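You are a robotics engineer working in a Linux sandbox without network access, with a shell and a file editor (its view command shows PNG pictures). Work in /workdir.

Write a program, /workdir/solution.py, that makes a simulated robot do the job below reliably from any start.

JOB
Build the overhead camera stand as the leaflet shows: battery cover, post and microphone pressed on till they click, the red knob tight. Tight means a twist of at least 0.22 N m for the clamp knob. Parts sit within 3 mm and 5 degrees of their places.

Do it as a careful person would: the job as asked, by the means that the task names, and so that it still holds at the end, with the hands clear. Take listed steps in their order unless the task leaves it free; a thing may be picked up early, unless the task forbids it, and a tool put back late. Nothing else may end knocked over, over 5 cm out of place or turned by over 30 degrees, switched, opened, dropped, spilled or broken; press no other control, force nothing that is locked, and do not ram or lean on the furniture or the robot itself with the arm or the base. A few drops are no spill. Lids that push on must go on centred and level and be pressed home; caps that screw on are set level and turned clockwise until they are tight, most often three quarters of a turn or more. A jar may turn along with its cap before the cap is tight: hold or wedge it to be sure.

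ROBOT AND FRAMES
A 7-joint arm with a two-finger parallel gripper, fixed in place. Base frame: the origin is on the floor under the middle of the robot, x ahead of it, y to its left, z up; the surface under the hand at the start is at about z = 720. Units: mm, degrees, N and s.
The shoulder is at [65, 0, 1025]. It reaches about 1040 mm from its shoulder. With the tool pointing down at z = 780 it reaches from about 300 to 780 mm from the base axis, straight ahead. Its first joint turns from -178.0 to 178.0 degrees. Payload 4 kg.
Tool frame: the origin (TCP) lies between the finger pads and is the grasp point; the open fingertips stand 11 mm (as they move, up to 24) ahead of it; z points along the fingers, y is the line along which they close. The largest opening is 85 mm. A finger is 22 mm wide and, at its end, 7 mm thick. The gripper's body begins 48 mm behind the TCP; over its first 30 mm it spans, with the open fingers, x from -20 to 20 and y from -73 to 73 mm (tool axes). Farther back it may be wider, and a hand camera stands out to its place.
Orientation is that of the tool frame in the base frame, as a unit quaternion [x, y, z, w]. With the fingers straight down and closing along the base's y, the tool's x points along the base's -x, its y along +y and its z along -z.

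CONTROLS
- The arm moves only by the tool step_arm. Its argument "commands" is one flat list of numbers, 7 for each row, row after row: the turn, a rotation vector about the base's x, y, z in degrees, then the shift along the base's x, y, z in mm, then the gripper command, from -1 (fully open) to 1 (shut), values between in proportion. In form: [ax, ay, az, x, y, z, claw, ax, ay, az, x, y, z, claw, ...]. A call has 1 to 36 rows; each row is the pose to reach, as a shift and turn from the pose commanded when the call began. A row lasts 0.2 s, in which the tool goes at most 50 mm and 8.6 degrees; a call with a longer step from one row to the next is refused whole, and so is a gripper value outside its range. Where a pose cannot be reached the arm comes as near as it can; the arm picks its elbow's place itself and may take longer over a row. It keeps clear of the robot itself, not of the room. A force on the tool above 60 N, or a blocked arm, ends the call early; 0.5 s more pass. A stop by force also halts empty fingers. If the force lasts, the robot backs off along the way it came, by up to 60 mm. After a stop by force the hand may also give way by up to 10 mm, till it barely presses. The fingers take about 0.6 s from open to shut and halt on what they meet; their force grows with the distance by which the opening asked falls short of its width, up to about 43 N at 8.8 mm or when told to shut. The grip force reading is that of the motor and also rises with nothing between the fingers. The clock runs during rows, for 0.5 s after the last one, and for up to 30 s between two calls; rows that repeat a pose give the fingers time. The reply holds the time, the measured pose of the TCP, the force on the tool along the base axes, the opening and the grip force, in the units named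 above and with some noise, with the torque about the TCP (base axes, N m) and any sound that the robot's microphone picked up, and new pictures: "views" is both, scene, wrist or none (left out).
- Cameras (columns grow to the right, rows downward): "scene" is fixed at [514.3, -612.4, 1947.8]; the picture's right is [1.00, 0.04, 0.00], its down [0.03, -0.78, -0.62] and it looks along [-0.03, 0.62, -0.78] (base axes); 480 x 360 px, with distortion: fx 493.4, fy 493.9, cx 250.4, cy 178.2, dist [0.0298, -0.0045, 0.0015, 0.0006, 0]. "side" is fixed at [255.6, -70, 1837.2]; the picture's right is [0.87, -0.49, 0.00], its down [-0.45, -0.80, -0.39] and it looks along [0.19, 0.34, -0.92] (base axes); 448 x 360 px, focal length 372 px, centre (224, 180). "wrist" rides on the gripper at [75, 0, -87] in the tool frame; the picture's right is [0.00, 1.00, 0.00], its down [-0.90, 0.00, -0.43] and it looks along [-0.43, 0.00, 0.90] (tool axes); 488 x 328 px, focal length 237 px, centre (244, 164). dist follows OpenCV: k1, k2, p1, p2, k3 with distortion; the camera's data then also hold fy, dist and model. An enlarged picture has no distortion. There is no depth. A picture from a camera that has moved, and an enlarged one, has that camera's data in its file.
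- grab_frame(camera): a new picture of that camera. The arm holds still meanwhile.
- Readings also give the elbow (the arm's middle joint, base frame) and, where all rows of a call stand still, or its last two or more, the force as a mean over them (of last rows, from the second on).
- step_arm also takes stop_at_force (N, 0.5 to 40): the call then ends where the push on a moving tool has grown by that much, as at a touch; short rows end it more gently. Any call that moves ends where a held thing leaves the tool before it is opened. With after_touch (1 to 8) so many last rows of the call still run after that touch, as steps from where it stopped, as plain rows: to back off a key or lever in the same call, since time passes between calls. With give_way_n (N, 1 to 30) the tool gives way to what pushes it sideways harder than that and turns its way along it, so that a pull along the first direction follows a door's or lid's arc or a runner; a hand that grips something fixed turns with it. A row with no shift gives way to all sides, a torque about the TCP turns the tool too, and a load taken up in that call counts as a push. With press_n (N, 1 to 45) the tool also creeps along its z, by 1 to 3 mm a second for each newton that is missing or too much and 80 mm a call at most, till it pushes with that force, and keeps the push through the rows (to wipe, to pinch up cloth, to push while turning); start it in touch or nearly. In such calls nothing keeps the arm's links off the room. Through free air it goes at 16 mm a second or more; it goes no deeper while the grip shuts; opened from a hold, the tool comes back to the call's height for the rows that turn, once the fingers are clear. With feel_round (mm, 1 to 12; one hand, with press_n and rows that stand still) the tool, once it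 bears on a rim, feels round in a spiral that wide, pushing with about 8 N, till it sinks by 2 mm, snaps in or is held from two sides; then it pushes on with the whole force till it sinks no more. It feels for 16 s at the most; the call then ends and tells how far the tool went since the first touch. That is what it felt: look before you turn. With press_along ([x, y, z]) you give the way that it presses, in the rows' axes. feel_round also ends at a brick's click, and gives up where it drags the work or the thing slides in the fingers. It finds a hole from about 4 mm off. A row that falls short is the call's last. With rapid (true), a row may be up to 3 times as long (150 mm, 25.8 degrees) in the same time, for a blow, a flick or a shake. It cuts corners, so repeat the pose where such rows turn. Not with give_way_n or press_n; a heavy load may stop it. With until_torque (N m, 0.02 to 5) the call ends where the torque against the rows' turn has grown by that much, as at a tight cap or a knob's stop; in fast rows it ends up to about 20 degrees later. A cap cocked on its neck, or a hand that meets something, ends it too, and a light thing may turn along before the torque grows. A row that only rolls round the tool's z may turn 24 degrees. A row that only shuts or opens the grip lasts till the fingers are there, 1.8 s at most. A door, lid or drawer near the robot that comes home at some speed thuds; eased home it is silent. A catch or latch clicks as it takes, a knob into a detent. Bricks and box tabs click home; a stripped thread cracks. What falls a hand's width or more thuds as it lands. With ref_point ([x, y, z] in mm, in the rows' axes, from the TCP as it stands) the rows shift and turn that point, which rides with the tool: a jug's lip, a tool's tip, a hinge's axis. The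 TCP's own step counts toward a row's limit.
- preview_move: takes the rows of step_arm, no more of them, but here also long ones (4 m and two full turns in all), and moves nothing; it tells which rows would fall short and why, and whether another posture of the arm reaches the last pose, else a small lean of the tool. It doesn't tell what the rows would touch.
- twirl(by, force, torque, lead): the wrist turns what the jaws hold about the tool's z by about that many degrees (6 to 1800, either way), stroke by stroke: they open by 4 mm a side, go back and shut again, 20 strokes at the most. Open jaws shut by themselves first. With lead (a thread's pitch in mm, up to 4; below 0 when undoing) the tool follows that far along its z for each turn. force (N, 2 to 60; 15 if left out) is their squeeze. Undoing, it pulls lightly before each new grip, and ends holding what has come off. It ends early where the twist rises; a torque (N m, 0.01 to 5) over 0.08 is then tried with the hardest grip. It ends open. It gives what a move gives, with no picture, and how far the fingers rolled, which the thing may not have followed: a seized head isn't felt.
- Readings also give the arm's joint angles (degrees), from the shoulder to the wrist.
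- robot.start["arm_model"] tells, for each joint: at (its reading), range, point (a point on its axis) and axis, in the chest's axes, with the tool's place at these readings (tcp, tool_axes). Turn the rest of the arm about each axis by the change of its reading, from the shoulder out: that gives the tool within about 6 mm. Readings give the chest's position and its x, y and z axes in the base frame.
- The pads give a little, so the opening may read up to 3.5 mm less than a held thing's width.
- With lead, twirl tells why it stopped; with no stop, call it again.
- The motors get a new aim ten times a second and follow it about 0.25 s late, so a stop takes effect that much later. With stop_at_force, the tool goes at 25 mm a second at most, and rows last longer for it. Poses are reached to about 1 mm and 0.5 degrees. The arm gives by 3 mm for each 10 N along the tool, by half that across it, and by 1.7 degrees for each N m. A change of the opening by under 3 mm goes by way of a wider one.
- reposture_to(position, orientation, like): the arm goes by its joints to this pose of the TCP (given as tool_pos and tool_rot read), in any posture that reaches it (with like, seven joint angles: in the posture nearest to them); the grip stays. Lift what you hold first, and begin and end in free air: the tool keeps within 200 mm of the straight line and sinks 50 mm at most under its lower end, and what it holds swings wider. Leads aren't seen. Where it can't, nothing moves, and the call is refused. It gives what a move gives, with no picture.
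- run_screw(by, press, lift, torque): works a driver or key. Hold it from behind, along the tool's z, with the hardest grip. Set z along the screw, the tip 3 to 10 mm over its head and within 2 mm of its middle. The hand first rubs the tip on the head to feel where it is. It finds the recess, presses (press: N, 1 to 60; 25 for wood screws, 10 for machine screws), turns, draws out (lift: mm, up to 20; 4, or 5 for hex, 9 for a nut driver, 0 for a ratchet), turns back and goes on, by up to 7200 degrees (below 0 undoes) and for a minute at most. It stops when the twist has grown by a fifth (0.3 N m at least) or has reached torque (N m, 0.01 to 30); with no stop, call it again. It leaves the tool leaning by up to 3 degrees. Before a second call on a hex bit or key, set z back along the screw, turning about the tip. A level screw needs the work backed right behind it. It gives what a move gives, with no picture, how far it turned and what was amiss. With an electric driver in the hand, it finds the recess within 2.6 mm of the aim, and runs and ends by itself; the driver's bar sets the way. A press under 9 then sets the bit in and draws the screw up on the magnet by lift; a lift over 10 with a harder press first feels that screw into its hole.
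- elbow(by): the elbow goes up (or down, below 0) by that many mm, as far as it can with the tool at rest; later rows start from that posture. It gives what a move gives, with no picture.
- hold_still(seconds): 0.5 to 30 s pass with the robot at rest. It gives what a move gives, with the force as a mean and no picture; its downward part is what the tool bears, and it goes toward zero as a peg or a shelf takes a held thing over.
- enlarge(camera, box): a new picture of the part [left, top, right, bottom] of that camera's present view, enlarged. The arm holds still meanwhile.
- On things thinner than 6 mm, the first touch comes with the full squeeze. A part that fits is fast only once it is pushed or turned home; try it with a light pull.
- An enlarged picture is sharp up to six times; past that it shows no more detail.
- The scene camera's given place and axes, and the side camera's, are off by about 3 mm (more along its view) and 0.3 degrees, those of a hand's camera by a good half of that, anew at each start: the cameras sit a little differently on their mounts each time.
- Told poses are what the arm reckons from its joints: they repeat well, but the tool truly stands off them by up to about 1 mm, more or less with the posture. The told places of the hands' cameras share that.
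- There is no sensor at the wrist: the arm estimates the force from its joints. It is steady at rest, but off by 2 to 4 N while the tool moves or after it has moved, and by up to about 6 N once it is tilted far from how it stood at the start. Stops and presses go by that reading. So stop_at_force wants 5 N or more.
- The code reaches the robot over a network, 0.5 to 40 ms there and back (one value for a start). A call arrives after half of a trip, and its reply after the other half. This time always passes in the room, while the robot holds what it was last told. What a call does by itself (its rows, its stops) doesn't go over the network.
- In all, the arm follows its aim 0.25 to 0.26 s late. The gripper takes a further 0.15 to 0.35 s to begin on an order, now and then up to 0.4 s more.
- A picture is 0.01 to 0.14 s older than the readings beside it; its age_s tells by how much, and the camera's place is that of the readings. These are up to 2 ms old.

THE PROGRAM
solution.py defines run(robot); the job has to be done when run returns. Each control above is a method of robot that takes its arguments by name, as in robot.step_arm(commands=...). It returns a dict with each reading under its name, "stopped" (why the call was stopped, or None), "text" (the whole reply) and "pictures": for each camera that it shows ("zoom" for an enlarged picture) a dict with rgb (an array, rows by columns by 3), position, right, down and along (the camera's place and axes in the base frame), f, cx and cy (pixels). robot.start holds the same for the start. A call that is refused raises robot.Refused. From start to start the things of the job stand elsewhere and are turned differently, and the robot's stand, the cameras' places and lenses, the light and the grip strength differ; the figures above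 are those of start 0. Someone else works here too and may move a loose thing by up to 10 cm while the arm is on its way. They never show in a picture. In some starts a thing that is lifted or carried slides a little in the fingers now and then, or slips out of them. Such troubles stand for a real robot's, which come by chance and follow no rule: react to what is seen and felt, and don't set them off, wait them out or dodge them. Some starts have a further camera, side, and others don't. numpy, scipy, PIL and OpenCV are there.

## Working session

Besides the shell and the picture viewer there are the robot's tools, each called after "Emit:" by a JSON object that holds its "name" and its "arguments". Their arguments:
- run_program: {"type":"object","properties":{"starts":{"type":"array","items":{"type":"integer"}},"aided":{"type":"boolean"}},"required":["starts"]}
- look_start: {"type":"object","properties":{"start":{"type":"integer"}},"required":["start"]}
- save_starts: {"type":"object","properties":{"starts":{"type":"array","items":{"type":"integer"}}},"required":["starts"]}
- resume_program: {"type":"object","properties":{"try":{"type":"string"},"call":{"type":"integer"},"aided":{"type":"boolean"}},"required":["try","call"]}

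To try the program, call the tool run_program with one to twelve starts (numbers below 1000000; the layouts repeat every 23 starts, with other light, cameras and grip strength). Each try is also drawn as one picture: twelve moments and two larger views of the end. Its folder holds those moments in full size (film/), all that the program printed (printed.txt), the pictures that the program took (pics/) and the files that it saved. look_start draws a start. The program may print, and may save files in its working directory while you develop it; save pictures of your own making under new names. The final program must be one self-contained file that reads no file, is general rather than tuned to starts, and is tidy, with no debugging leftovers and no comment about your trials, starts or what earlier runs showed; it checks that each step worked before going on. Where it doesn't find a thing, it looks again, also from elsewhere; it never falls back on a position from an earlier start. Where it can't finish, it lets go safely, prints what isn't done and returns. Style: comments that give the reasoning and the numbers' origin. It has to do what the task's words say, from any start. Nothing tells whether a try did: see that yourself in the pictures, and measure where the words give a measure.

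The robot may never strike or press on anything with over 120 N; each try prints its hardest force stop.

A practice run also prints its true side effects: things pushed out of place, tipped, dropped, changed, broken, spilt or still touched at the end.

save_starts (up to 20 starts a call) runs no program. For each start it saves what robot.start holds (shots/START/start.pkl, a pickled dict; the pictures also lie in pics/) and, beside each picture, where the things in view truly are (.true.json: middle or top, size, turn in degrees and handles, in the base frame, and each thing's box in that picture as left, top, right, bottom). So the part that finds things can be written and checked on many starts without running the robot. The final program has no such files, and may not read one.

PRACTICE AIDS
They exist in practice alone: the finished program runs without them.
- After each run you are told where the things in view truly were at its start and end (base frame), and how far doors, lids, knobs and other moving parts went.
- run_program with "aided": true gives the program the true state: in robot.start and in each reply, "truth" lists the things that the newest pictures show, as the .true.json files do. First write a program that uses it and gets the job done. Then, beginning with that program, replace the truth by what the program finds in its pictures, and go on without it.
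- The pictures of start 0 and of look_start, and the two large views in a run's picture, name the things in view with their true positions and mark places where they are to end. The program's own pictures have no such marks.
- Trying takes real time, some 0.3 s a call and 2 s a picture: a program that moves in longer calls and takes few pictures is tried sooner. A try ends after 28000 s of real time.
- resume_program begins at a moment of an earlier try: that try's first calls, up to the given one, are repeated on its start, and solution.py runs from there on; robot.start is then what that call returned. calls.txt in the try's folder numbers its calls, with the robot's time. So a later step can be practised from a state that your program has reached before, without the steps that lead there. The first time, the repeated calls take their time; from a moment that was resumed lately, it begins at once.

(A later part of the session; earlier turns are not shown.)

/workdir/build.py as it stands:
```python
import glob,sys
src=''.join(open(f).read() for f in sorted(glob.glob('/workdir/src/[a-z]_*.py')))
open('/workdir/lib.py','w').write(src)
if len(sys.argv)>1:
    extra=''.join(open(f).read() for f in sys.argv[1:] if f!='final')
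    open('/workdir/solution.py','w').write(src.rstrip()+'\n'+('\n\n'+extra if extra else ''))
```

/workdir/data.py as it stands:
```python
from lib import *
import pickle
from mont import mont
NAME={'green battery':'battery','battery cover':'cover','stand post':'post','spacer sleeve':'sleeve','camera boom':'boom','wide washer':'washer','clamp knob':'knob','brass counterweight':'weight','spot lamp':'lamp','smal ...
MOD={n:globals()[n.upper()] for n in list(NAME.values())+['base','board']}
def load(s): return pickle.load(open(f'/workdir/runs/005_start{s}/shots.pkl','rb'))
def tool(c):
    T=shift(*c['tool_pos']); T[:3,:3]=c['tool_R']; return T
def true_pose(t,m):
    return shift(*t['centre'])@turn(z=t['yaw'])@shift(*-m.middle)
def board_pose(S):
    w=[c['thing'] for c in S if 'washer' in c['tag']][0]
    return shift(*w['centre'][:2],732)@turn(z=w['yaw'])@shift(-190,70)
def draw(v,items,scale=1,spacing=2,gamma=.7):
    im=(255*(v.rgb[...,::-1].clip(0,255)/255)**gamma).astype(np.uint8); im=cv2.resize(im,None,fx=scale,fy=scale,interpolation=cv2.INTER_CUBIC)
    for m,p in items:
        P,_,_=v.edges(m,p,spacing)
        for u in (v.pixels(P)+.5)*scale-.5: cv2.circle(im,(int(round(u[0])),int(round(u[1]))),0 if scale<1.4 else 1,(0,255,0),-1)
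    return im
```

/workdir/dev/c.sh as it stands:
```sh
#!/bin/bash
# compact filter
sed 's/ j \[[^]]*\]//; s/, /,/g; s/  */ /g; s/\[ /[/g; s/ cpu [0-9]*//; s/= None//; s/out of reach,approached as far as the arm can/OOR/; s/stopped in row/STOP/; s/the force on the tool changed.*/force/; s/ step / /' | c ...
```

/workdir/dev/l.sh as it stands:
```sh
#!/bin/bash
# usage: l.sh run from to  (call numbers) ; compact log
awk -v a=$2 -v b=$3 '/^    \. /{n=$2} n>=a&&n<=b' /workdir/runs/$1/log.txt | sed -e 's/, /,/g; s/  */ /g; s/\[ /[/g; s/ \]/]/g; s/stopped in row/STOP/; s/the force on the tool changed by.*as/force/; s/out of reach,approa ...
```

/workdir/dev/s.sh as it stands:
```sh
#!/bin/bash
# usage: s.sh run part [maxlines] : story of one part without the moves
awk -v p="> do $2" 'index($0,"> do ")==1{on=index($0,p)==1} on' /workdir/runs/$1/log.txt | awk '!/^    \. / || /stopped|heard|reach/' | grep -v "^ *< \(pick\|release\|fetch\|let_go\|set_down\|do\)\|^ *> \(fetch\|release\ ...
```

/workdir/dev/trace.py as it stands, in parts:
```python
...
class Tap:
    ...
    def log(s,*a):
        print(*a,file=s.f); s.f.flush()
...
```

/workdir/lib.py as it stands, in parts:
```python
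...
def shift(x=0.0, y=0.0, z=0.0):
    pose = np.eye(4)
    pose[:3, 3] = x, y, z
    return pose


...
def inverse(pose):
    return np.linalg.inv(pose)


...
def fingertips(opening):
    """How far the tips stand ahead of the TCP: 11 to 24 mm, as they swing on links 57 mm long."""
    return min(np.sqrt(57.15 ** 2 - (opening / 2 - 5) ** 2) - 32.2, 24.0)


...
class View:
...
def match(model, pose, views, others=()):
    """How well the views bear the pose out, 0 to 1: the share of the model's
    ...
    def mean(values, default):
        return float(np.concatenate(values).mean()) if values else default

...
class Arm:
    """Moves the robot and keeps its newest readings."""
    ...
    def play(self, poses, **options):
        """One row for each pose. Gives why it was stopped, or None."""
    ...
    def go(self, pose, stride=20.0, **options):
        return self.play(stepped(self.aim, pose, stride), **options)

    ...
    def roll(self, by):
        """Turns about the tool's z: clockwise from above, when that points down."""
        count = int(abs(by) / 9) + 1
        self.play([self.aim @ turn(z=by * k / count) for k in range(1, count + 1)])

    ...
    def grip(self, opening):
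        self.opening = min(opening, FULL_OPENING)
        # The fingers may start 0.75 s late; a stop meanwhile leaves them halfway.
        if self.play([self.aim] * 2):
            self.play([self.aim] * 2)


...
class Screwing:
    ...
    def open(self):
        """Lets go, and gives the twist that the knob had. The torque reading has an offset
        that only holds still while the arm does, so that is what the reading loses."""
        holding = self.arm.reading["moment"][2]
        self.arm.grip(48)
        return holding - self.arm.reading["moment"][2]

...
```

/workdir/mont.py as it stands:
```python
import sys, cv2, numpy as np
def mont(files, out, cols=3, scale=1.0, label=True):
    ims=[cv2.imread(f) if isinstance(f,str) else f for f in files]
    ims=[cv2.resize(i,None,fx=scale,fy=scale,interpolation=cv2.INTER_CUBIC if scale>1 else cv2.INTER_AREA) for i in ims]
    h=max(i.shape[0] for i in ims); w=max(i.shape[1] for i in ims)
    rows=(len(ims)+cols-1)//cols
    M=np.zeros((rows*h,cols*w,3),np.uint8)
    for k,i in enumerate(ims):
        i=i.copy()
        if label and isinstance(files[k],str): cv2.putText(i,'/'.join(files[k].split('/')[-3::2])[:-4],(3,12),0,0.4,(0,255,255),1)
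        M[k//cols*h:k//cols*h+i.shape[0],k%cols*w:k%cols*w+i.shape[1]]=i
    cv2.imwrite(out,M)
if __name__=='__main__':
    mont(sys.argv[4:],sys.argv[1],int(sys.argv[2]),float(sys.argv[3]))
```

Emit:
{"name": "run_program", "arguments": {"starts": [23,12,24,30,33,34], "aided": true}}

```text
start 23: the program ran to its end; ended at 2767 s after 1000 calls; force stops 0; side effects: none; picture: runs/024_start23/film.png
truly, at the start (base frame, mm): green battery middle [263.0, 501.0, 757.0], turned -74.0 degrees; green battery middle [262.0, 309.0, 757.0], turned 146.0 degrees; spacer sleeve middle [117.0, 318.0, 766.0], turned -135.0 degrees; camera boom middle [262.0, 216.0, 751.0], turned 132.0 degrees; wide washer middle [523.0, 56.0, 741.0], turned -45.0 degrees; brass counterweight middle [747.0, -64.0, 731.0], turned -22.0 degrees; spot lamp middle [843.0, 57.0, 739.0], turned 82.0 degrees; small camera middle [701.0, 154.0, 754.0], turned 120.0 degrees; foam windscreen middle [716.0, 65.0, 752.0], turned 0.0 degrees; battery cover middle [221.0, 629.0, 754.0], turned 0.0 degrees; stand post middle [155.0, 482.0, 813.0], turned 6.0 degrees; clamp knob middle [613.0, -44.0, 745.0], turned 71.0 degrees; pencil microphone middle [240.0, 537.0, 769.0], turned -45.0 degrees
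truly, at the end (base frame, mm): green battery middle [494.0, 190.0, 769.0], turned 179.0 degrees; green battery middle [472.0, 212.0, 769.0], turned 127.0 degrees; spacer sleeve middle [476.0, 324.0, 826.0], turned -134.0 degrees; camera boom middle [521.0, 264.0, 763.0], turned -5.0 degrees; wide washer middle [523.0, 56.0, 741.0], turned -45.0 degrees; brass counterweight middle [747.0, -64.0, 731.0], turned -22.0 degrees; spot lamp middle [843.0, 57.0, 739.0], turned 82.0 degrees; small camera middle [701.0, 154.0, 754.0], turned 120.0 degrees; foam windscreen middle [716.0, 65.0, 752.0], turned 0.0 degrees; battery cover middle [483.0, 200.0, 772.0], turned -44.0 degrees; stand post middle [477.0, 324.0, 826.0], turned -44.0 degrees; clamp knob middle [613.0, -44.0, 745.0], turned 71.0 degrees; pencil microphone middle [240.0, 537.0, 769.0], turned -45.0 degrees; camera stand base middle [474.0, 278.0, 752.0], turned -44.0 degrees; camera parts board middle [438.0, 240.0, 740.0], turned -45.0 degrees
truly, parts that move: door lever turns from 0 (shut) to 40 (open) degrees: -0 at the start, -0 to -0 on the way, -0 at the end
second battery: it has slipped out of the fingers
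boom: it doesn't sit in its place
boom: it won't stand up
boom: it won't stand up
boom: it won't stand up
boom: it won't stand up
boom: it won't stand up
boom: it won't stand up
boom: it won't stand up
Gave up: it won't stand up
Not done: the boom isn't in place; the washer isn't in place; the knob isn't in place; the weight isn't in place; the lamp isn't in place; the camera isn't in place; the mic isn't in place; the foam isn't in place

start 12: the program ran to its end; ended at 1066 s after 621 calls; force stops 0; side effects: none; picture: runs/024_start12/film.png
truly, at the start (base frame, mm): green battery middle [234.0, 565.0, 745.0], turned -125.0 degrees; green battery middle [230.0, 478.0, 757.0], turned 144.0 degrees; spacer sleeve middle [180.0, 496.0, 766.0], turned -131.0 degrees; camera boom middle [357.0, 197.0, 751.0], turned 142.0 degrees; wide washer middle [593.0, 56.0, 741.0], turned -45.0 degrees; brass counterweight middle [711.0, 31.0, 743.0], turned 35.0 degrees; spot lamp middle [800.0, -89.0, 736.0], turned -95.0 degrees; small camera middle [728.0, -139.0, 742.0], turned -20.0 degrees; foam windscreen middle [530.0, 43.0, 752.0], turned 153.0 degrees; battery cover middle [405.0, 545.0, 760.0], turned 49.0 degrees; stand post middle [550.0, 561.0, 733.0], turned -138.0 degrees; clamp knob middle [795.0, 149.0, 745.0], turned 165.0 degrees; pencil microphone middle [310.0, 537.0, 769.0], turned -45.0 degrees; door lever middle [-271.0, 609.0, 1021.0], turned to -0.0 degrees (shut 0.0, open 40.0)
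truly, at the end (base frame, mm): green battery middle [565.0, 190.0, 769.0], turned 110.0 degrees; green battery middle [543.0, 212.0, 769.0], turned 25.0 degrees; spacer sleeve middle [551.0, 325.0, 826.0], turned -135.0 degrees; camera boom middle [574.0, 302.0, 891.0], turned -45.0 degrees; wide washer middle [551.0, 326.0, 895.0], turned -54.0 degrees; brass counterweight middle [504.0, 374.0, 893.0], turned 88.0 degrees; spot lamp middle [592.0, 286.0, 886.0], turned -116.0 degrees; small camera middle [634.0, 243.0, 888.0], turned -45.0 degrees; foam windscreen middle [444.0, 311.0, 813.0], turned -154.0 degrees; battery cover middle [555.0, 201.0, 772.0], turned -45.0 degrees; stand post middle [551.0, 325.0, 826.0], turned 135.0 degrees; clamp knob middle [551.0, 325.0, 910.0], turned -89.0 degrees; pencil microphone middle [445.0, 311.0, 782.0], turned -11.0 degrees; camera parts board middle [508.0, 240.0, 740.0], turned -45.0 degrees; camera stand base middle [547.0, 279.0, 752.0], turned -45.0 degrees
truly, parts that move: door lever turns from 0 (shut) to 40 (open) degrees: -0 at the start, -0 to -0 on the way, -0 at the end
camera: it has slipped out of the fingers
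The stand is built.

start 24: the program ran to its end; ended at 887 s after 533 calls; force stops 0; side effects: none; picture: runs/024_start24/film.png
truly, at the start (base frame, mm): green battery middle [135.0, 745.0, 733.0], turned -132.0 degrees; green battery middle [216.0, 284.0, 745.0], turned -168.0 degrees; spacer sleeve middle [129.0, 452.0, 778.0], turned 149.0 degrees; camera boom middle [287.0, 355.0, 751.0], turned 131.0 degrees; wide washer middle [452.0, 197.0, 741.0], turned -45.0 degrees; brass counterweight middle [680.0, 162.0, 743.0], turned -46.0 degrees; spot lamp middle [732.0, 211.0, 748.0], turned 54.0 degrees; small camera middle [518.0, 66.0, 754.0], turned 6.0 degrees; foam windscreen middle [679.0, 270.0, 752.0], turned -105.0 degrees; battery cover middle [177.0, 549.0, 760.0], turned 156.0 degrees; stand post middle [100.0, 605.0, 813.0], turned -168.0 degrees; clamp knob middle [611.0, 222.0, 745.0], turned 115.0 degrees; pencil microphone middle [169.0, 678.0, 769.0], turned -45.0 degrees; camera parts board middle [367.0, 381.0, 740.0], turned -45.0 degrees; camera stand base middle [406.0, 420.0, 752.0], turned -45.0 degrees; camera stand leaflet middle [688.0, 522.0, 853.0], turned -47.0 degrees
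truly, at the end (base frame, mm): green battery middle [402.0, 354.0, 769.0], turned -2.0 degrees; green battery middle [423.0, 331.0, 769.0], turned 92.0 degrees; spacer sleeve middle [409.0, 467.0, 826.0], turned 135.0 degrees; camera boom middle [433.0, 444.0, 891.0], turned -45.0 degrees; wide washer middle [409.0, 467.0, 895.0], turned -52.0 degrees; brass counterweight middle [362.0, 515.0, 893.0], turned 15.0 degrees; spot lamp middle [449.0, 426.0, 886.0], turned 137.0 degrees; small camera middle [492.0, 383.0, 888.0], turned -45.0 degrees; foam windscreen middle [303.0, 452.0, 813.0], turned -73.0 degrees; battery cover middle [413.0, 343.0, 772.0], turned 135.0 degrees; stand post middle [409.0, 467.0, 826.0], turned 135.0 degrees; clamp knob middle [409.0, 467.0, 910.0], turned -123.0 degrees; pencil microphone middle [303.0, 453.0, 782.0], turned -36.0 degrees; camera parts board middle [367.0, 381.0, 740.0], turned -45.0 degrees; camera stand base middle [406.0, 421.0, 752.0], turned -45.0 degrees
The stand is built.

start 30: the program ran to its end; ended at 914 s after 540 calls; force stops 0; side effects: none; picture: runs/024_start30/film.png
truly, at the start (base frame, mm): green battery middle [177.0, 327.0, 745.0], turned -98.0 degrees; green battery middle [120.0, 387.0, 745.0], turned 116.0 degrees; spacer sleeve middle [203.0, 554.0, 778.0], turned 116.0 degrees; camera boom middle [341.0, 280.0, 751.0], turned -45.0 degrees; wide washer middle [487.0, 162.0, 741.0], turned -45.0 degrees; brass counterweight middle [358.0, 150.0, 731.0], turned -149.0 degrees; spot lamp middle [750.0, 114.0, 736.0], turned 60.0 degrees; small camera middle [485.0, 72.0, 754.0], turned 64.0 degrees; foam windscreen middle [711.0, 228.0, 752.0], turned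 27.0 degrees; battery cover middle [62.0, 497.0, 760.0], turned 137.0 degrees; stand post middle [53.0, 610.0, 801.0], turned -136.0 degrees; clamp knob middle [646.0, 280.0, 745.0], turned -19.0 degrees; pencil microphone middle [204.0, 643.0, 769.0], turned -45.0 degrees; camera parts board middle [402.0, 346.0, 740.0], turned -45.0 degrees; camera stand base middle [441.0, 385.0, 752.0], turned -45.0 degrees
truly, at the end (base frame, mm): green battery middle [459.0, 298.0, 769.0], turned 150.0 degrees; green battery middle [438.0, 320.0, 769.0], turned 80.0 degrees; spacer sleeve middle [445.0, 432.0, 826.0], turned 44.0 degrees; camera boom middle [468.0, 409.0, 891.0], turned -45.0 degrees; wide washer middle [445.0, 433.0, 895.0], turned -55.0 degrees; brass counterweight middle [397.0, 480.0, 893.0], turned -110.0 degrees; spot lamp middle [485.0, 393.0, 886.0], turned 156.0 degrees; small camera middle [528.0, 349.0, 888.0], turned -45.0 degrees; foam windscreen middle [339.0, 417.0, 813.0], turned 72.0 degrees; battery cover middle [449.0, 308.0, 772.0], turned -45.0 degrees; stand post middle [445.0, 432.0, 826.0], turned 135.0 degrees; clamp knob middle [445.0, 432.0, 910.0], turned 92.0 degrees; pencil microphone middle [339.0, 418.0, 782.0], turned -37.0 degrees; camera parts board middle [403.0, 346.0, 740.0], turned -45.0 degrees; camera stand base middle [442.0, 386.0, 752.0], turned -45.0 degrees
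The stand is built.

start 33: the program ran to its end; ended at 1071 s after 634 calls; force stops 0; side effects: none; picture: runs/024_start33/film.png
truly, at the start (base frame, mm): green battery middle [349.0, 315.0, 757.0], turned 47.0 degrees; green battery middle [421.0, 521.0, 757.0], turned -172.0 degrees; spacer sleeve middle [160.0, 586.0, 766.0], turned 94.0 degrees; camera boom middle [354.0, 188.0, 751.0], turned -35.0 degrees; wide washer middle [558.0, 91.0, 741.0], turned -45.0 degrees; brass counterweight middle [755.0, 177.0, 743.0], turned 35.0 degrees; spot lamp middle [810.0, 19.0, 736.0], turned 20.0 degrees; small camera middle [618.0, 110.0, 754.0], turned -41.0 degrees; foam windscreen middle [721.0, -73.0, 740.0], turned 89.0 degrees; battery cover middle [247.0, 648.0, 748.0], turned -153.0 degrees; stand post middle [306.0, 446.0, 813.0], turned -23.0 degrees; clamp knob middle [786.0, 113.0, 745.0], turned 62.0 degrees; pencil microphone middle [275.0, 572.0, 769.0], turned -45.0 degrees; camera stand base middle [512.0, 314.0, 752.0], turned -45.0 degrees; camera parts board middle [473.0, 275.0, 740.0], turned -45.0 degrees; camera stand leaflet middle [671.0, 498.0, 853.0], turned -48.0 degrees
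truly, at the end (base frame, mm): green battery middle [509.0, 248.0, 769.0], turned 24.0 degrees; green battery middle [531.0, 227.0, 769.0], turned 84.0 degrees; spacer sleeve middle [516.0, 361.0, 826.0], turned 43.0 degrees; camera boom middle [539.0, 337.0, 891.0], turned -45.0 degrees; wide washer middle [516.0, 361.0, 895.0], turned -52.0 degrees; brass counterweight middle [468.0, 409.0, 893.0], turned 62.0 degrees; spot lamp middle [556.0, 320.0, 886.0], turned -23.0 degrees; small camera middle [598.0, 277.0, 888.0], turned -45.0 degrees; foam windscreen middle [409.0, 346.0, 813.0], turned 147.0 degrees; battery cover middle [519.0, 237.0, 772.0], turned 135.0 degrees; stand post middle [516.0, 360.0, 826.0], turned -45.0 degrees; clamp knob middle [516.0, 360.0, 910.0], turned 177.0 degrees; pencil microphone middle [410.0, 346.0, 782.0], turned -24.0 degrees; camera parts board middle [473.0, 275.0, 740.0], turned -45.0 degrees; camera stand base middle [512.0, 315.0, 752.0], turned -45.0 degrees
truly, parts that move: door lever turns from 0 (shut) to 40 (open) degrees: -0 at the start, -0 to -0 on the way, -0 at the end
lamp: it has been moved
The stand is built.

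start 34: the program ran to its end; ended at 1115 s after 658 calls; force stops 0; side effects: none; picture: runs/024_start34/film.png
truly, at the start (base frame, mm): green battery middle [323.0, 340.0, 757.0], turned 103.0 degrees; green battery middle [333.0, 456.0, 757.0], turned 69.0 degrees; spacer sleeve middle [114.0, 458.0, 778.0], turned 171.0 degrees; camera boom middle [390.0, 174.0, 751.0], turned 143.0 degrees; wide washer middle [558.0, 91.0, 741.0], turned -45.0 degrees; brass counterweight middle [829.0, 97.0, 743.0], turned 170.0 degrees; spot lamp middle [595.0, 24.0, 748.0], turned -115.0 degrees; small camera middle [705.0, 180.0, 754.0], turned -173.0 degrees; foam windscreen middle [683.0, 26.0, 752.0], turned -17.0 degrees; battery cover middle [331.0, 607.0, 760.0], turned -97.0 degrees; stand post middle [220.0, 521.0, 813.0], turned 111.0 degrees; clamp knob middle [629.0, -52.0, 745.0], turned -9.0 degrees; pencil microphone middle [275.0, 572.0, 769.0], turned -45.0 degrees; camera parts board middle [473.0, 275.0, 740.0], turned -45.0 degrees; camera stand base middle [512.0, 314.0, 752.0], turned -45.0 degrees
truly, at the end (base frame, mm): green battery middle [530.0, 225.0, 769.0], turned -8.0 degrees; green battery middle [507.0, 247.0, 769.0], turned 39.0 degrees; spacer sleeve middle [515.0, 360.0, 826.0], turned 134.0 degrees; camera boom middle [539.0, 337.0, 891.0], turned -45.0 degrees; wide washer middle [516.0, 361.0, 895.0], turned -42.0 degrees; brass counterweight middle [468.0, 409.0, 893.0], turned -159.0 degrees; spot lamp middle [556.0, 321.0, 886.0], turned -134.0 degrees; small camera middle [599.0, 278.0, 888.0], turned 135.0 degrees; foam windscreen middle [409.0, 346.0, 813.0], turned 35.0 degrees; battery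 cover middle [519.0, 237.0, 772.0], turned 135.0 degrees; stand post middle [516.0, 360.0, 826.0], turned 135.0 degrees; clamp knob middle [516.0, 360.0, 910.0], turned 134.0 degrees; pencil microphone middle [410.0, 346.0, 782.0], turned -26.0 degrees; camera parts board middle [473.0, 275.0, 740.0], turned -45.0 degrees; camera stand base middle [512.0, 314.0, 752.0], turned -45.0 degrees
truly, parts that move: door lever turns from 0 (shut) to 40 (open) degrees: -0 at the start, -0 to -0 on the way, -0 at the end
second battery: it has been moved
cover: it has slipped out of the fingers
post: it has slid too far in the fingers
The stand is built.
```

```bash
cd /workdir; M=" zzz" dev/s.sh 024_start23 boom 62 | cut -c1-130
```

```text
> do boom @ 214
 match boom 0.77 ERR [-0.2 -0.8 -0.4] tilt 0.5/0 yaw 132.0/132.0
 match boom 0.77 ERR [-0.4 -0.7 -0.3] tilt 0.0/0 yaw 132.0/132.0
 < look_closely boom = True 
 < fitting_grip boom = grip(pitch 0 tcp [0. 0. 27.] open 59 lift [0. 0. 35.]) 
 > pick boom grip(pitch 0 tcp [0. 0. 27.] open 59 lift [0. 0. 35.]) @ 218
 match boom 0.78 ERR [-0.4 -0.6 -0.2] tilt 0.1/0 yaw 132.0/132.0
 > take_aim boom @ 224
 match post 0.60 ERR [-0.3 -0. 1.2] tilt 0.1/0 yaw -44.9/-45.0
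 < look_at_host post  
 match boom 0.82 ERR [-0.4 -0. 0.4] tilt 0.2/1 yaw -45.3/-45.0
 match boom 0.82 ERR [-0.5 0. 0.7] tilt 0.2/1 yaw -45.3/-45.0
 < look_at_held  held [0.3 -0.3 25.8] [0.3 0.4]
 < take_aim boom = [480. 324.8 898.2]/179 ERR [-0.3 -0. 1.2] tilt 0.1/0 yaw -44.9/-45.0
 > lower boom [480. 324.8 898.2]/179 @ 228
 < lower boom = True 
 > inspect boom @ 235
 . 238 step 6 t 397.4 [417.1,245.4,1048.3] F [-0.7,0.3,-0.1] w 50.4 0.1 {'heard': 'thud'}
 match boom 0.08 ERR [-21.8 37.8 131.2] tilt 5.3/0 yaw -47.7/-5.0
 match boom 0.11 ERR [-26.2 36.6 135.2] tilt 8.3/0 yaw -46.3/-5.0
 < inspect boom = False 
! do SETBACK it doesn't sit in its place
> recover boom it doesn't sit in its place @ 239
 match base 0.63 ERR [-0.4 -0.4 0.3] tilt 0.0/0 yaw -44.2/-44.0
 match base 0.63 ERR [-0.4 -0.4 0.3] tilt 0.0/0 yaw -44.2/-44.0
 < find_base  ERR [-0.4 -0.4 0.3] tilt 0.0/0 yaw -44.2/-44.0
< recover boom  
> do boom @ 243
 < search boom = 0.67 [487.2 266.2 744.3]/03 ERR [-0.9 -0.5 0.3] tilt 0.0/0 yaw -4.6/-5.0
 < look_round [503. 302. 891.] 3 
 match boom 0.71 ERR [-1. -0.5 -0.1] tilt 1.6/0 yaw -4.5/-5.0
 match boom 0.71 ERR [-1.1 -0.2 0.3] tilt 0.0/0 yaw -4.6/-5.0
 < look_closely boom = True 
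 < fitting_grip boom  
 > stand_up boom 1.00 @ 251
 < righting boom  None 
 < stand_up boom = False 
 < fitting_grip boom  
 > stand_up boom 0.30 @ 251
 < righting boom  None 
 < stand_up boom = False 
 > make_room boom @ 251
 < make_room boom = False 
 > shove boom @ 251
 < shoving boom = [393. 300. 785.1]/160 [24. -6. 0.] 
 < shove boom = True 
 match boom 0.23 ERR [18.5 -1.7 -1.1] tilt 1.1/0 yaw -4.9/-5.0
 match boom 0.30 ERR [17.2 -2. 0.3] tilt 0.0/0 yaw -4.6/-5.0
 < search boom = 0.67 [486.9 266.2 744.3]/04 ERR [-1.2 -0.4 0.2] tilt 0.0/0 yaw -4.6/-5.0
 match boom 0.68 ERR [-0.7 -0.5 0.5] tilt 1.2/0 yaw -4.6/-5.0
 match boom 0.69 ERR [-0.6 -0.2 0.3] tilt 0.0/0 yaw -4.6/-5.0
 < look_closely boom = True6 
 < fitting_grip boom  
 > stand_up boom 1.00 @ 264
 < righting boom  None 
 < stand_up boom = False 
 < fitting_grip boom  
 > stand_up boom 0.30 @ 264
 < righting boom  None 
 < stand_up boom = False 
 > make_room boom @ 264
 < make_room boom = False 
```

```bash
cd /workdir && ls runs/024_start23/film | tail -4; grep "match base" runs/024_start23/log.txt | head -14 | dev/c.sh
```

```text
08_1484s.png
09_1839s.png
10_2278s.png
11_2767s.png
 match base 0.52 ERR [-1.1 -0.6 -0.2] tilt 0.0/0 yaw -44.9/-45.0
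 match base 0.73 ERR [-0.6 -0.5 0.3] tilt 0.0/0 yaw -45.0/-45.0
 match base 0.73 ERR [-1.3 -0.5 0.1] tilt 0.0/0 yaw -45.0/-45.0
 match base 0.73 ERR [-1.3 -0.5 0.1] tilt 0.0/0 yaw -45.0/-45.0
 match base 0.81 ERR [-1.4 -1.1 0.3] tilt 0.0/0 yaw -44.8/-45.0
 match base 0.74 ERR [-0.9 -1. 0.4] tilt 0.0/0 yaw -44.8/-45.0
 match base 0.81 ERR [-1. -0.7 0.4] tilt 0.0/0 yaw -44.9/-45.0
 match base 0.63 ERR [-0.4 -0.4 0.3] tilt 0.0/0 yaw -44.2/-44.0
 match base 0.63 ERR [-0.4 -0.4 0.3] tilt 0.0/0 yaw -44.2/-44.0
 match base 0.73 ERR [-0.3 -0.4 0.3] tilt 0.0/0 yaw -44.2/-44.0
 match base 0.62 ERR [-0.3 -0.4 0.3] tilt 0.0/0 yaw -44.2/-44.0
 match base 0.74 ERR [-0.2 -0.4 0.2] tilt 0.0/0 yaw -44.2/-44.0
 match base 0.72 ERR [-0.2 -0.4 0.2] tilt 0.0/0 yaw -44.2/-44.0
 match base 0.72 ERR [-0.4 -0.2 0.1] tilt 0.0/0 yaw -44.2/-44.0
```

```bash
cd /workdir && dev/l.sh 024_start23 229 239 170 | grep "^ \." | dev/c.sh 170; dev/l.sh 024_start23 251 259 170 | grep "^ \." | dev/c.sh 150; OMP_NUM_THREADS=1 python3 tr.py 024_start23 -237 -239 -249 -251
```

```text
 . 229 3 t 382.9 [479.5,325.3,953.9] F [-2.8,-2.1,1.2] Mz -0.11 w 36.0 38.6 
 . 230 3 t 384.0 [480.1,325.5,946.5] F [-2.5,-1.1,1.4] Mz -0.05 w 36.0 38.5 
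 . 231 3 t 385.1 [480.3,324.3,937.8] F [-2.4,-0.5,0.7] Mz -0.04 w 36.0 38.5 
 . 232 23 6.0 t 390.2 [479.2,324.8,898.6] F [-1.3,-2.4,-0.9] Mz 0.08 w 36.0 39.0 
 . 233 1 t 391.0 [479.7,324.6,898.7] F [-0.8,-2.6,-0.5] Mz 0.18 w 36.0 38.2 
 . 234 2 t 392.3 [482.0,327.9,898.5] F [3.6,3.0,-1.9] Mz -0.08 w 49.3 0.0 
 . 235 3 t 393.4 [479.3,324.6,942.4] F [-3.1,-1.8,-2.9] Mz -0.06 w 50.4 0.0 
 . 236 5 t 395.3 [495.1,301.5,1077.2] F [-1.1,-1.6,-2.9] Mz 0.02 w 50.4 0.1 
 . 238 6 t 397.4 [417.1,245.4,1048.3] F [-0.7,0.3,-0.1] Mz -0.09 w 50.4 0.1 {'heard': 'thud'}
 . 252 23 t 441.4 [374.9,309.8,841.7] F [-0.8,-2.1,-0.7] Mz -0.06 w 0.0 31.5 
 . 253 16 9.0 t 445.2 [392.3,299.1,785.2] F [-0.9,-1.2,-0.6] Mz -0.08 w 0.0 31.0 
 . 254 7 9.0 t 447.1 [417.2,293.5,785.4] F [-0.4,1.0,-0.4] Mz -0.27 w 0.0 30.9 
 . 255 1 t 447.9 [411.0,294.9,785.0] F [-0.2,2.2,-1.4] Mz -0.33 w 0.0 31.6 
 . 256 7 t 449.8 [392.5,305.2,842.4] F [-0.3,-1.2,1.1] Mz -0.36 w 0.0 31.5 
 . 257 10 t 452.6 [558.3,240.0,977.8] F [-0.9,0.4,-0.8] Mz -0.15 w 0.0 30.9 
 . 259 12 t 455.9 [482.1,206.7,965.3] F [-0.7,0.8,0.4] Mz 0.0 w 0.0 31.3 
```

View /workdir/tmp/v.png

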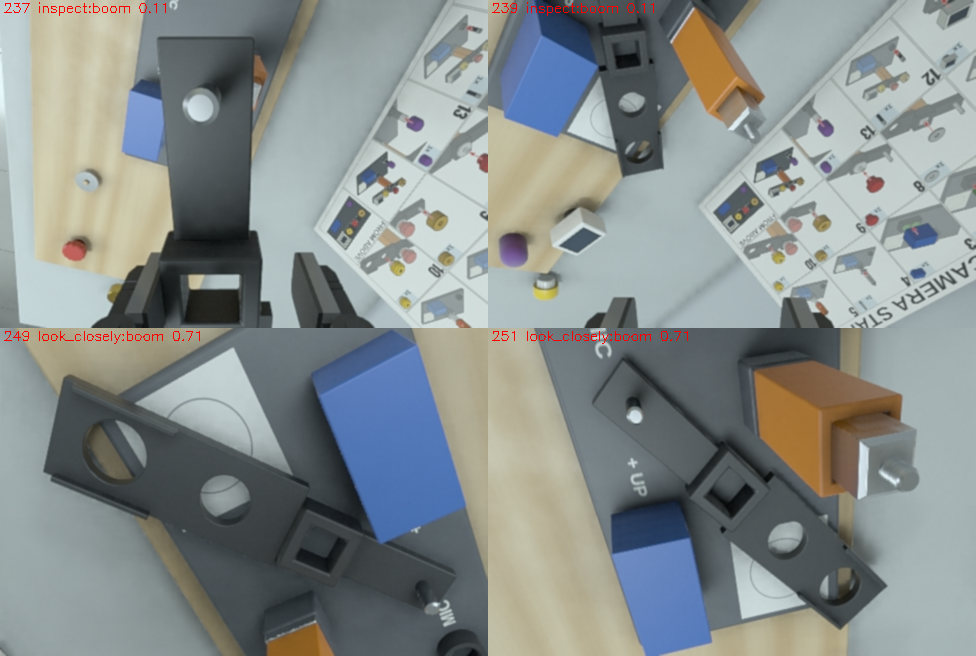

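```bash
cd /workdir && cat > tmp/q.py <<'EOF'
import re,glob,numpy as np,collections
D=collections.defaultdict(list)
for f in sorted(glob.glob('runs/0[12]*/log.txt')):
    prev=None; part=None
    for l in open(f):
        m=re.match(r'> do (.*) @',l)
        if m: part=m[1].split()[-1]
        m=re.match(r'\s+\. (\d+) step (\d+).*? t [\d.]+ (\[.*?\]) F (\[.*?\]).* w ([\d.-]+) ([\d.]+)',l)
        if not m: continue
        cur=(int(m[1]),int(m[2]),np.array(eval(m[3])),np.array(eval(m[4])),float(m[5]),float(m[6]))
        if prev and part and cur[1]==2 and prev[5]>10 and prev[4]>10 and cur[4]>prev[4]+8 and 'yaw' not in l:
            D[part].append((round(float(np.linalg.norm((cur[2]-prev[2])[:2])),1),round(float(np.linalg.norm((cur[3]-prev[3])[:2])),1),f[5:-8],cur[0],prev[4],prev[5]))
        prev=cur
for p,v in D.items():
    v.sort(reverse=True); print(p,len(v),v[:3])
print([(x[4],x[5]) for x in D['boom']])
EOF
python3 tmp/q.py
cat > dev/x4.py <<'EOF'
def run(robot):
    arm=Arm(robot); arm.opening=0
    def show(tag): r=arm.reading; print(tag,r['tool_pos'],r['wrist_force'],r['width'],r['finger_force'],r.get('heard'))
    show('start'); robot.enlarge(camera='wrist',box=[150,150,338,276])
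    arm.grip(50); show('open'); robot.enlarge(camera='wrist',box=[150,150,338,276])
    arm.grip(50); show('wait')
    arm.grip(0); show('shut'); arm.grip(50); show('open')
    for by in (4,-8,4): arm.roll(by); show('roll')
    robot.enlarge(camera='wrist',box=[150,150,338,276])
    for k in range(3): arm.go(shift(z=5)@arm.aim); show('up')
    robot.enlarge(camera='wrist',box=[150,150,338,276])
EOF
python3 build.py dev/x4.py
```

```text
battery 67 [(0.9, 0.6, '024_start34', 117, 25.5, 35.1), (0.7, 0.7, '024_start24', 122, 26.1, 36.8), (0.4, 0.9, '021_start9', 68, 25.6, 42.7)]
cover 48 [(1.0, 0.2, '023_start25', 138, 73.5, 22.4), (0.9, 0.2, '016_start2', 220, 42.3, 19.4), (0.7, 0.7, '018_start2', 228, 74.8, 18.0)]
post 49 [(1.0, 2.9, '024_start24', 197, 20.0, 36.4), (0.9, 1.8, '018_start2', 340, 20.1, 20.3), (0.9, 0.3, '022_start12', 151, 20.0, 19.9)]
sleeve 32 [(5.4, 4.4, '022_start2', 247, 31.3, 19.8), (0.7, 0.6, '024_start34', 258, 31.5, 35.1), (0.3, 0.2, '022_start12', 216, 31.2, 19.7)]
boom 30 [(4.0, 7.1, '024_start23', 234, 36.0, 38.2), (2.0, 2.9, '021_start5', 267, 36.0, 39.5), (1.8, 4.0, '023_start12', 295, 36.0, 19.9)]
washer 39 [(1.1, 1.1, '018_start7', 216, 31.7, 42.2), (0.7, 0.5, '022_start2', 314, 31.6, 19.2), (0.5, 2.1, '023_start12', 484, 30.8, 16.9)]
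knob 41 [(0.7, 0.7, '020_start27', 174, 36.8, 39.6), (0.2, 4.4, '016_start3', 372, 37.8, 33.7), (0.2, 2.1, '021_start5', 415, 37.7, 39.8)]
weight 26 [(0.9, 1.6, '022_start6', 469, 39.9, 33.0), (0.3, 0.5, '023_start31', 382, 40.0, 29.6), (0.3, 0.2, '018_start3', 424, 40.0, 34.1)]
lamp 32 [(1.0, 1.6, '018_start2', 595, 37.2, 19.8), (1.0, 1.1, '021_start9', 413, 37.7, 42.2), (0.8, 1.5, '018_start7', 377, 38.1, 41.9)]
camera 23 [(1.2, 3.0, '022_start2', 679, 42.0, 20.1), (1.2, 2.8, '021_start27', 467, 41.9, 39.7), (0.6, 2.5, '023_start9', 538, 42.0, 42.7)]
mic 23 [(1.1, 1.8, '020_start10', 345, 18.0, 41.3), (0.8, 1.7, '023_start9', 573, 18.1, 43.1), (0.2, 1.2, '022_start6', 549, 18.2, 32.9)]
[(36.0, 38.2), (36.0, 39.5), (36.0, 19.9), (36.0, 39.1), (36.1, 41.5), (36.0, 19.6), (36.0, 43.6), (36.0, 27.9), (35.8, 33.4), (36.0, 37.2), (36.0, 40.4), (35.8, 39.6), (36.0, 42.6), (36.0, 42.9), (36.0, 22.9), (36.0, 19.6), (36.0, 35.2), (35.8, 38.9), (36.0, 32.9), (36.0, 20.2), (35.8, 34.1), (36.0, 40.8), (36.1, 43.0), (35.8, 22.9), (36.0, 34.7), (35.8, 41.6), (36.0, 19.4), (36.1, 29.7), (35.8, 33.5), (35.8, 23.1)]
```

Emit:
{"name": "resume_program", "arguments": {"try": "024_start23", "call": 233}}

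```text
start 23: the program ran to its end; ended at 401 s after 14 calls; force stops 0; side effects: stand boom is still touched; picture: runs/025_start23/film.png
truly, at the start (base frame, mm): green battery middle [263.0, 501.0, 757.0], turned -74.0 degrees; green battery middle [262.0, 309.0, 757.0], turned 146.0 degrees; spacer sleeve middle [117.0, 318.0, 766.0], turned -135.0 degrees; camera boom middle [262.0, 216.0, 751.0], turned 132.0 degrees; wide washer middle [523.0, 56.0, 741.0], turned -45.0 degrees; brass counterweight middle [747.0, -64.0, 731.0], turned -22.0 degrees; spot lamp middle [843.0, 57.0, 739.0], turned 82.0 degrees; small camera middle [701.0, 154.0, 754.0], turned 120.0 degrees; foam windscreen middle [716.0, 65.0, 752.0], turned 0.0 degrees; battery cover middle [221.0, 629.0, 754.0], turned 0.0 degrees; stand post middle [155.0, 482.0, 813.0], turned 6.0 degrees; clamp knob middle [613.0, -44.0, 745.0], turned 71.0 degrees; pencil microphone middle [240.0, 537.0, 769.0], turned -45.0 degrees
truly, at the end (base frame, mm): green battery middle [494.0, 190.0, 769.0], turned 179.0 degrees; green battery middle [472.0, 212.0, 769.0], turned 127.0 degrees; spacer sleeve middle [475.0, 322.0, 827.0], turned -135.0 degrees; camera boom middle [499.0, 298.0, 909.0], turned -42.0 degrees; wide washer middle [523.0, 56.0, 741.0], turned -45.0 degrees; brass counterweight middle [747.0, -64.0, 731.0], turned -22.0 degrees; spot lamp middle [843.0, 57.0, 739.0], turned 82.0 degrees; small camera middle [701.0, 154.0, 754.0], turned 120.0 degrees; foam windscreen middle [716.0, 65.0, 752.0], turned 0.0 degrees; battery cover middle [483.0, 200.0, 772.0], turned -44.0 degrees; stand post middle [476.0, 322.0, 828.0], turned -44.0 degrees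; clamp knob middle [613.0, -44.0, 745.0], turned 71.0 degrees; pencil microphone middle [240.0, 537.0, 769.0], turned -45.0 degrees; camera stand base middle [475.0, 278.0, 752.0], turned -44.0 degrees; camera parts board middle [438.0, 240.0, 740.0], turned -45.0 degrees; camera stand leaflet middle [682.0, 540.0, 853.0], turned -44.0 degrees
truly, parts that move: door lever turns from 0 (shut) to 40 (open) degrees: -0 at the start, -0 to -0 on the way, -0 at the end
start [479.8, 324.4, 898.7] [-0.8, -2.6, -0.5] 36.0 38.7 None
open [482.0, 328.1, 898.9] [4.7, 2.2, -2.7] 49.3 0.1 None
wait [481.9, 328.1, 899.1] [4.3, 2.2, -2.6] 49.3 0.1 None
shut [478.4, 323.9, 898.1] [-3.2, -4.3, 0.5] 36.0 39.0 None
open [481.6, 328.2, 899.5] [1.9, 2.7, -1.0] 49.6 0.2 None
roll [481.5, 327.8, 899.5] [2.4, 3.4, -0.5] 49.6 0.0 None
roll [480.1, 325.2, 898.4] [0.6, 1.0, -0.4] 49.9 0.1 pop
roll [479.2, 325.1, 898.3] [-0.2, -0.2, 0.8] 50.4 0.2 None
up [479.3, 325.2, 903.7] [-0.6, -1.4, -0.4] 50.4 0.0 None
up [479.3, 325.2, 908.6] [0.5, -1.1, -0.7] 50.4 0.1 None
up [478.9, 325.1, 913.6] [-0.1, -0.7, -0.2] 50.4 0.1 None
```

```bash
cd /workdir && ls runs/025_start23/pics | head; python3 -c "
import cv2,glob
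from mont import mont
mont([cv2.imread(f) for f in sorted(glob.glob('runs/025_start23/pics/*zoom*.png'))][-4:],'tmp/v.png',2)"; dev/l.sh 022_start2 244 250 | grep "^ \." | dev/c.sh 120;  dev/l.sh 021_start5 265 269 | grep "^ \." | dev/c.sh 120; dev/l.sh 023_start12 293 297 | grep "^ \." | dev/c.sh 120
```

```text
268_zoom.json
268_zoom.png
270_zoom.json
270_zoom.png
277_zoom.json
277_zoom.png
281_zoom.json
281_zoom.png
 . 244 2 t 387.7 [618.4,89.3,1003.4] F [0.9,0.2,1.2] Mz 0.08 w 31.3 20.0 
 . 245 36 6.0 t 395.5 [619.1,90.4,906.1] F [0.1,-0.8,0.6] Mz 0.05 w 31.3 19.4 
 . 246 10 6.0 t 398.0 [619.0,90.2,872.5] F [0.0,-1.5,-0.3] Mz 0.12 w 31.3 19.8 
 . 247 2 t 399.3 [619.2,84.8,871.6] F [-0.2,-5.9,-2.1] Mz 0.15 w 42.8 0.1 
 . 248 4 t 400.7 [618.5,85.5,919.5] F [-0.6,-5.5,-4.2] Mz -0.05 w 43.2 0.1 
 . 249 3 t 402.1 [646.0,94.0,968.2] F [0.0,-1.0,0.6] Mz -0.03 w 44.9 0.0 
 . 265 23 6.0 t 433.3 [409.4,465.7,899.6] F [2.2,1.0,2.0] Mz 0.17 w 36.0 39.9 
 . 266 1 t 434.2 [409.7,465.8,899.1] F [2.6,1.1,2.7] Mz 0.02 w 36.0 39.5 
 . 267 2 t 435.7 [407.7,465.7,899.6] F [-0.1,0.0,1.2] Mz 0.0 w 50.3 0.1 
 . 268 3 t 437.0 [408.3,466.1,943.8] F [1.1,0.5,-0.3] Mz 0.09 w 50.3 0.1 
 . 269 5 t 438.9 [423.6,442.2,1076.3] F [0.4,0.2,0.4] Mz 0.09 w 50.3 0.0 
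 . 293 23 6.0 t 506.4 [549.5,325.3,900.1] F [0.5,-2.0,0.2] Mz 0.03 w 36.0 19.8 
 . 294 1 t 507.1 [549.9,325.1,900.0] F [1.6,-0.1,-1.2] Mz -0.02 w 36.0 19.9 
 . 295 2 t 508.4 [548.3,325.9,900.2] F [-2.1,1.3,0.3] Mz 0.06 w 50.8 0.0 
 . 296 3 t 509.6 [546.6,327.6,944.5] F [0.8,-0.2,-1.7] Mz -0.07 w 50.8 0.1 
 . 297 5 t 511.4 [564.9,300.9,1077.0] F [-1.4,1.6,-0.7] Mz -0.08 w 50.8 0.1 
```

View /workdir/tmp/v.png

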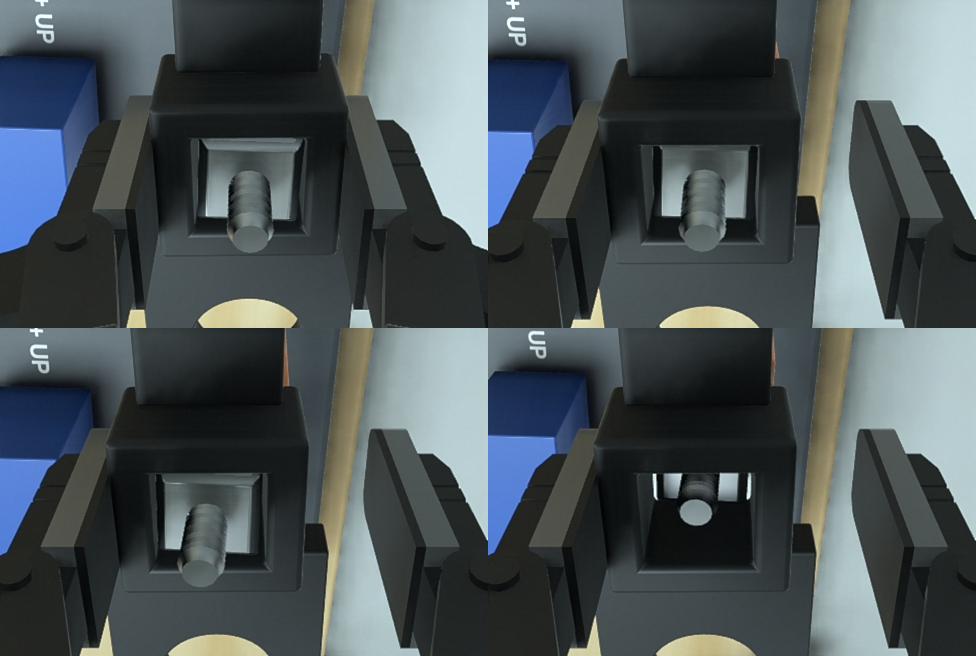

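```bash
cd /workdir && cat > dev/x4.py <<'EOF'
def run(robot):
    arm=Arm(robot); arm.opening=0; T=arm.pose
    def show(tag): r=arm.reading; print(tag,np.round((inverse(T)@arm.pose)[:3,3],1),np.round(T[:3,:3].T@r['wrist_force'],1),r['width'],r['finger_force'],r.get('heard') or '')
    show('start')
    arm.grip(42); show('open')
    for k in range(4): arm.go(shift(z=-3)@arm.aim,2); show('down')
    robot.enlarge(camera='wrist',box=[150,150,338,276])
    arm.grip(50); show('open'); 
    arm.grip(58); show('open'); 
    robot.enlarge(camera='wrist',box=[150,150,338,276])
    for k in range(3): arm.go(shift(z=8)@arm.aim); show('up')
    robot.enlarge(camera='wrist',box=[150,150,338,276])
EOF
python3 build.py dev/x4.py
```

```text
(no output)
```

Emit:
{"name": "resume_program", "arguments": {"try": "024_start23", "call": 233}}

```text
start 23: the program ran to its end; ended at 402 s after 13 calls; force stops 0; side effects: stand boom is still touched; picture: runs/026_start23/film.png
truly, at the start (base frame, mm): green battery middle [263.0, 501.0, 757.0], turned -74.0 degrees; green battery middle [262.0, 309.0, 757.0], turned 146.0 degrees; spacer sleeve middle [117.0, 318.0, 766.0], turned -135.0 degrees; camera boom middle [262.0, 216.0, 751.0], turned 132.0 degrees; wide washer middle [523.0, 56.0, 741.0], turned -45.0 degrees; brass counterweight middle [747.0, -64.0, 731.0], turned -22.0 degrees; spot lamp middle [843.0, 57.0, 739.0], turned 82.0 degrees; small camera middle [701.0, 154.0, 754.0], turned 120.0 degrees; foam windscreen middle [716.0, 65.0, 752.0], turned 0.0 degrees; battery cover middle [221.0, 629.0, 754.0], turned 0.0 degrees; stand post middle [155.0, 482.0, 813.0], turned 6.0 degrees; clamp knob middle [613.0, -44.0, 745.0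], turned 71.0 degrees; pencil microphone middle [240.0, 537.0, 769.0], turned -45.0 degrees
truly, at the end (base frame, mm): spacer sleeve middle [471.0, 320.0, 826.0], turned -133.0 degrees; camera boom middle [496.0, 297.0, 905.0], turned -42.0 degrees; wide washer middle [523.0, 56.0, 741.0], turned -45.0 degrees; brass counterweight middle [747.0, -64.0, 731.0], turned -22.0 degrees; spot lamp middle [843.0, 57.0, 739.0], turned 82.0 degrees; small camera middle [701.0, 154.0, 754.0], turned 120.0 degrees; foam windscreen middle [716.0, 65.0, 752.0], turned 0.0 degrees; battery cover middle [480.0, 197.0, 772.0], turned -42.0 degrees; stand post middle [472.0, 320.0, 826.0], turned -43.0 degrees; clamp knob middle [613.0, -44.0, 745.0], turned 71.0 degrees; pencil microphone middle [240.0, 537.0, 769.0], turned -45.0 degrees; camera stand base middle [470.0, 274.0, 752.0], turned -43.0 degrees; camera parts board middle [438.0, 240.0, 740.0], turned -45.0 degrees; camera stand leaflet middle [682.0, 540.0, 853.0], turned -44.0 degrees
start [-0.  0. -0.] [-1.1 -2.5  0.5] 36.0 38.7 
open [0.4 1.8 0.2] [-1.8  0.7  1.6] 41.6 0.1 
down [0.5 1.6 1.8] [-1.4 -0.9 -0.5] 41.9 0.1 
down [0.6 1.7 2. ] [-0.7 -1.6 -5. ] 42.4 0.1 
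down [0.5 1.5 2.3] [-1.2 -1.5 -9.2] 42.9 0.1 
down [0.7 1.5 2.7] [  0.1  -3.5 -13.6] 43.2 1.5 
open [0.8 5.3 2.2] [-0.1  4.1  1.8] 49.3 0.2 
open [0.5 9.3 3.7] [-0.7  3.1  2.8] 56.8 0.1 
up [1.9 4.3 3.9] [1.5 6.4 3.1] 56.8 0.0 
up [ 2.5  1.6 -2.1] [2.8 1.3 3.5] 57.6 0.0 
up [  2.5   1.7 -10.1] [3.  1.3 2.9] 57.6 0.1
```

```bash
cd /workdir && awk '/do boom/{on=1} /inspect boom/{exit} on' runs/024_start23/log.txt | grep " \. " | head -8 | dev/c.sh 100; cat > dev/x4.py <<'EOF'
def run(robot):
    arm=Arm(robot); arm.opening=50; T=arm.pose
    top=720+12+22
    out=[]; last=None
    def hub():
        p=robot.enlarge(camera='wrist',box=[150,150,338,276])['pictures']['zoom']['rgb'].astype(float).sum(2)
        row=p[20:40,120:370].mean(0); dark=row<(row.min()+row.max())/2
        return np.flatnonzero(dark).mean()
    for depth in np.arange(12,21.6,0.2):
        P=T.copy(); P[2,3]=top-depth+fingertips(36)
        arm.go(P,4); arm.grip(0); w=arm.reading['width']; d=top+fingertips(36)-arm.reading['tool_pos'][2]
        arm.play([shift(z=3)@P,shift(z=3)@P,P]); arm.grip(50); h=hub()
        out.append('%.1f:%.1f:%.0f'%(d,w,h))
        if last and abs(h-last)>12: out.append('STUCK'); break
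        last=h
    print(' '.join(out))
EOF
python3 build.py dev/x4.py
```

```text
 . 215 7 t 358.7 [277.2,208.4,964.3] F [-2.3,-1.2,-0.1] Mz -0.05 w 46.4 0.0 
 . 217 19 t 363.2 [252.3,242.1,964.9] F [0.0,-2.0,0.3] Mz -0.24 w 46.4 0.0 
 . 219 21 t 368.4 [283.8,190.4,799.9] F [-0.7,-2.5,0.1] Mz -0.12 w 59.5 0.0 
 . 221 5 9.0 t 370.0 [284.0,190.8,778.9] F [-0.1,-1.8,-0.4] Mz 0.11 w 59.5 0.0 
 . 222 6 9.0 t 371.7 [283.7,191.2,758.1] F [0.3,-2.8,1.5] Mz 0.25 w 59.5 0.0 
 . 223 2 t 373.6 [283.7,190.8,758.2] F [1.2,-3.5,3.2] Mz 0.16 w 36.0 38.5 
 . 224 5 t 375.1 [283.1,191.4,793.7] F [-3.3,-0.8,-0.6] Mz -0.17 w 36.0 39.0 
 . 225 28 t 381.3 [468.8,271.2,952.3] F [-1.8,-1.0,0.6] Mz 0.0 w 36.0 38.8 
```

Emit:
{"name": "resume_program", "arguments": {"try": "024_start23", "call": 222}}

```text
start 23: the program ran to its end; ended at 612 s after 245 calls; force stops 0; side effects: none; picture: runs/027_start23/film.png
truly, at the start (base frame, mm): green battery middle [263.0, 501.0, 757.0], turned -74.0 degrees; green battery middle [262.0, 309.0, 757.0], turned 146.0 degrees; spacer sleeve middle [117.0, 318.0, 766.0], turned -135.0 degrees; camera boom middle [262.0, 216.0, 751.0], turned 132.0 degrees; wide washer middle [523.0, 56.0, 741.0], turned -45.0 degrees; brass counterweight middle [747.0, -64.0, 731.0], turned -22.0 degrees; spot lamp middle [843.0, 57.0, 739.0], turned 82.0 degrees; small camera middle [701.0, 154.0, 754.0], turned 120.0 degrees; foam windscreen middle [716.0, 65.0, 752.0], turned 0.0 degrees; battery cover middle [221.0, 629.0, 754.0], turned 0.0 degrees; stand post middle [155.0, 482.0, 813.0], turned 6.0 degrees; clamp knob middle [613.0, -44.0, 745.0], turned 71.0 degrees; pencil microphone middle [240.0, 537.0, 769.0], turned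 -45.0 degrees
truly, at the end (base frame, mm): green battery middle [495.0, 191.0, 769.0], turned 178.0 degrees; green battery middle [473.0, 213.0, 769.0], turned 126.0 degrees; spacer sleeve middle [479.0, 325.0, 826.0], turned -135.0 degrees; camera boom middle [263.0, 214.0, 751.0], turned 132.0 degrees; wide washer middle [523.0, 56.0, 741.0], turned -45.0 degrees; brass counterweight middle [747.0, -64.0, 731.0], turned -22.0 degrees; spot lamp middle [843.0, 57.0, 739.0], turned 82.0 degrees; small camera middle [701.0, 154.0, 754.0], turned 120.0 degrees; foam windscreen middle [716.0, 65.0, 752.0], turned 0.0 degrees; battery cover middle [484.0, 201.0, 772.0], turned -45.0 degrees; stand post middle [480.0, 325.0, 826.0], turned -45.0 degrees; clamp knob middle [613.0, -44.0, 745.0], turned 71.0 degrees; pencil microphone middle [240.0, 537.0, 769.0], turned -45.0 degrees; camera parts board middle [438.0, 240.0, 740.0], turned -45.0 degrees; camera stand base middle [477.0, 279.0, 752.0], turned -45.0 degrees
truly, parts that move: door lever turns from 0 (shut) to 40 (open) degrees: -0 at the start, -0 to -0 on the way, -0 at the end
12.2:36.0:108 12.0:36.0:108 11.6:36.0:108 12.7:36.0:108 12.6:36.0:108 12.5:36.0:109 12.4:36.0:109 13.1:36.0:108 13.0:36.0:108 13.6:36.0:108 13.5:36.0:108 13.6:36.0:108 13.8:36.0:109 13.8:36.0:108 14.1:36.0:108 14.1:36.0:108 15.2:36.0:108 14.8:36.0:108 14.8:36.0:108 15.6:36.0:108 15.4:36.0:107 15.8:36.0:108 15.8:36.0:108 16.3:36.0:108 16.2:36.0:108 17.1:36.0:108 16.9:36.0:108 16.8:36.0:106 17.6:36.0:106 17.5:36.0:106 17.4:36.0:107 17.3:36.0:107 17.7:36.0:108 17.9:36.0:108 18.7:36.0:107 18.6:36.0:104 18.4:36.0:108 19.4:36.0:108 19.3:36.0:108 19.2:36.0:108 20.1:36.0:108 19.7:36.0:108 19.6:36.0:107 20.4:36.0:108 20.4:36.0:107 20.4:36.0:108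 20.7:36.0:110 20.7:36.0:108 21.0:36.0:108
```

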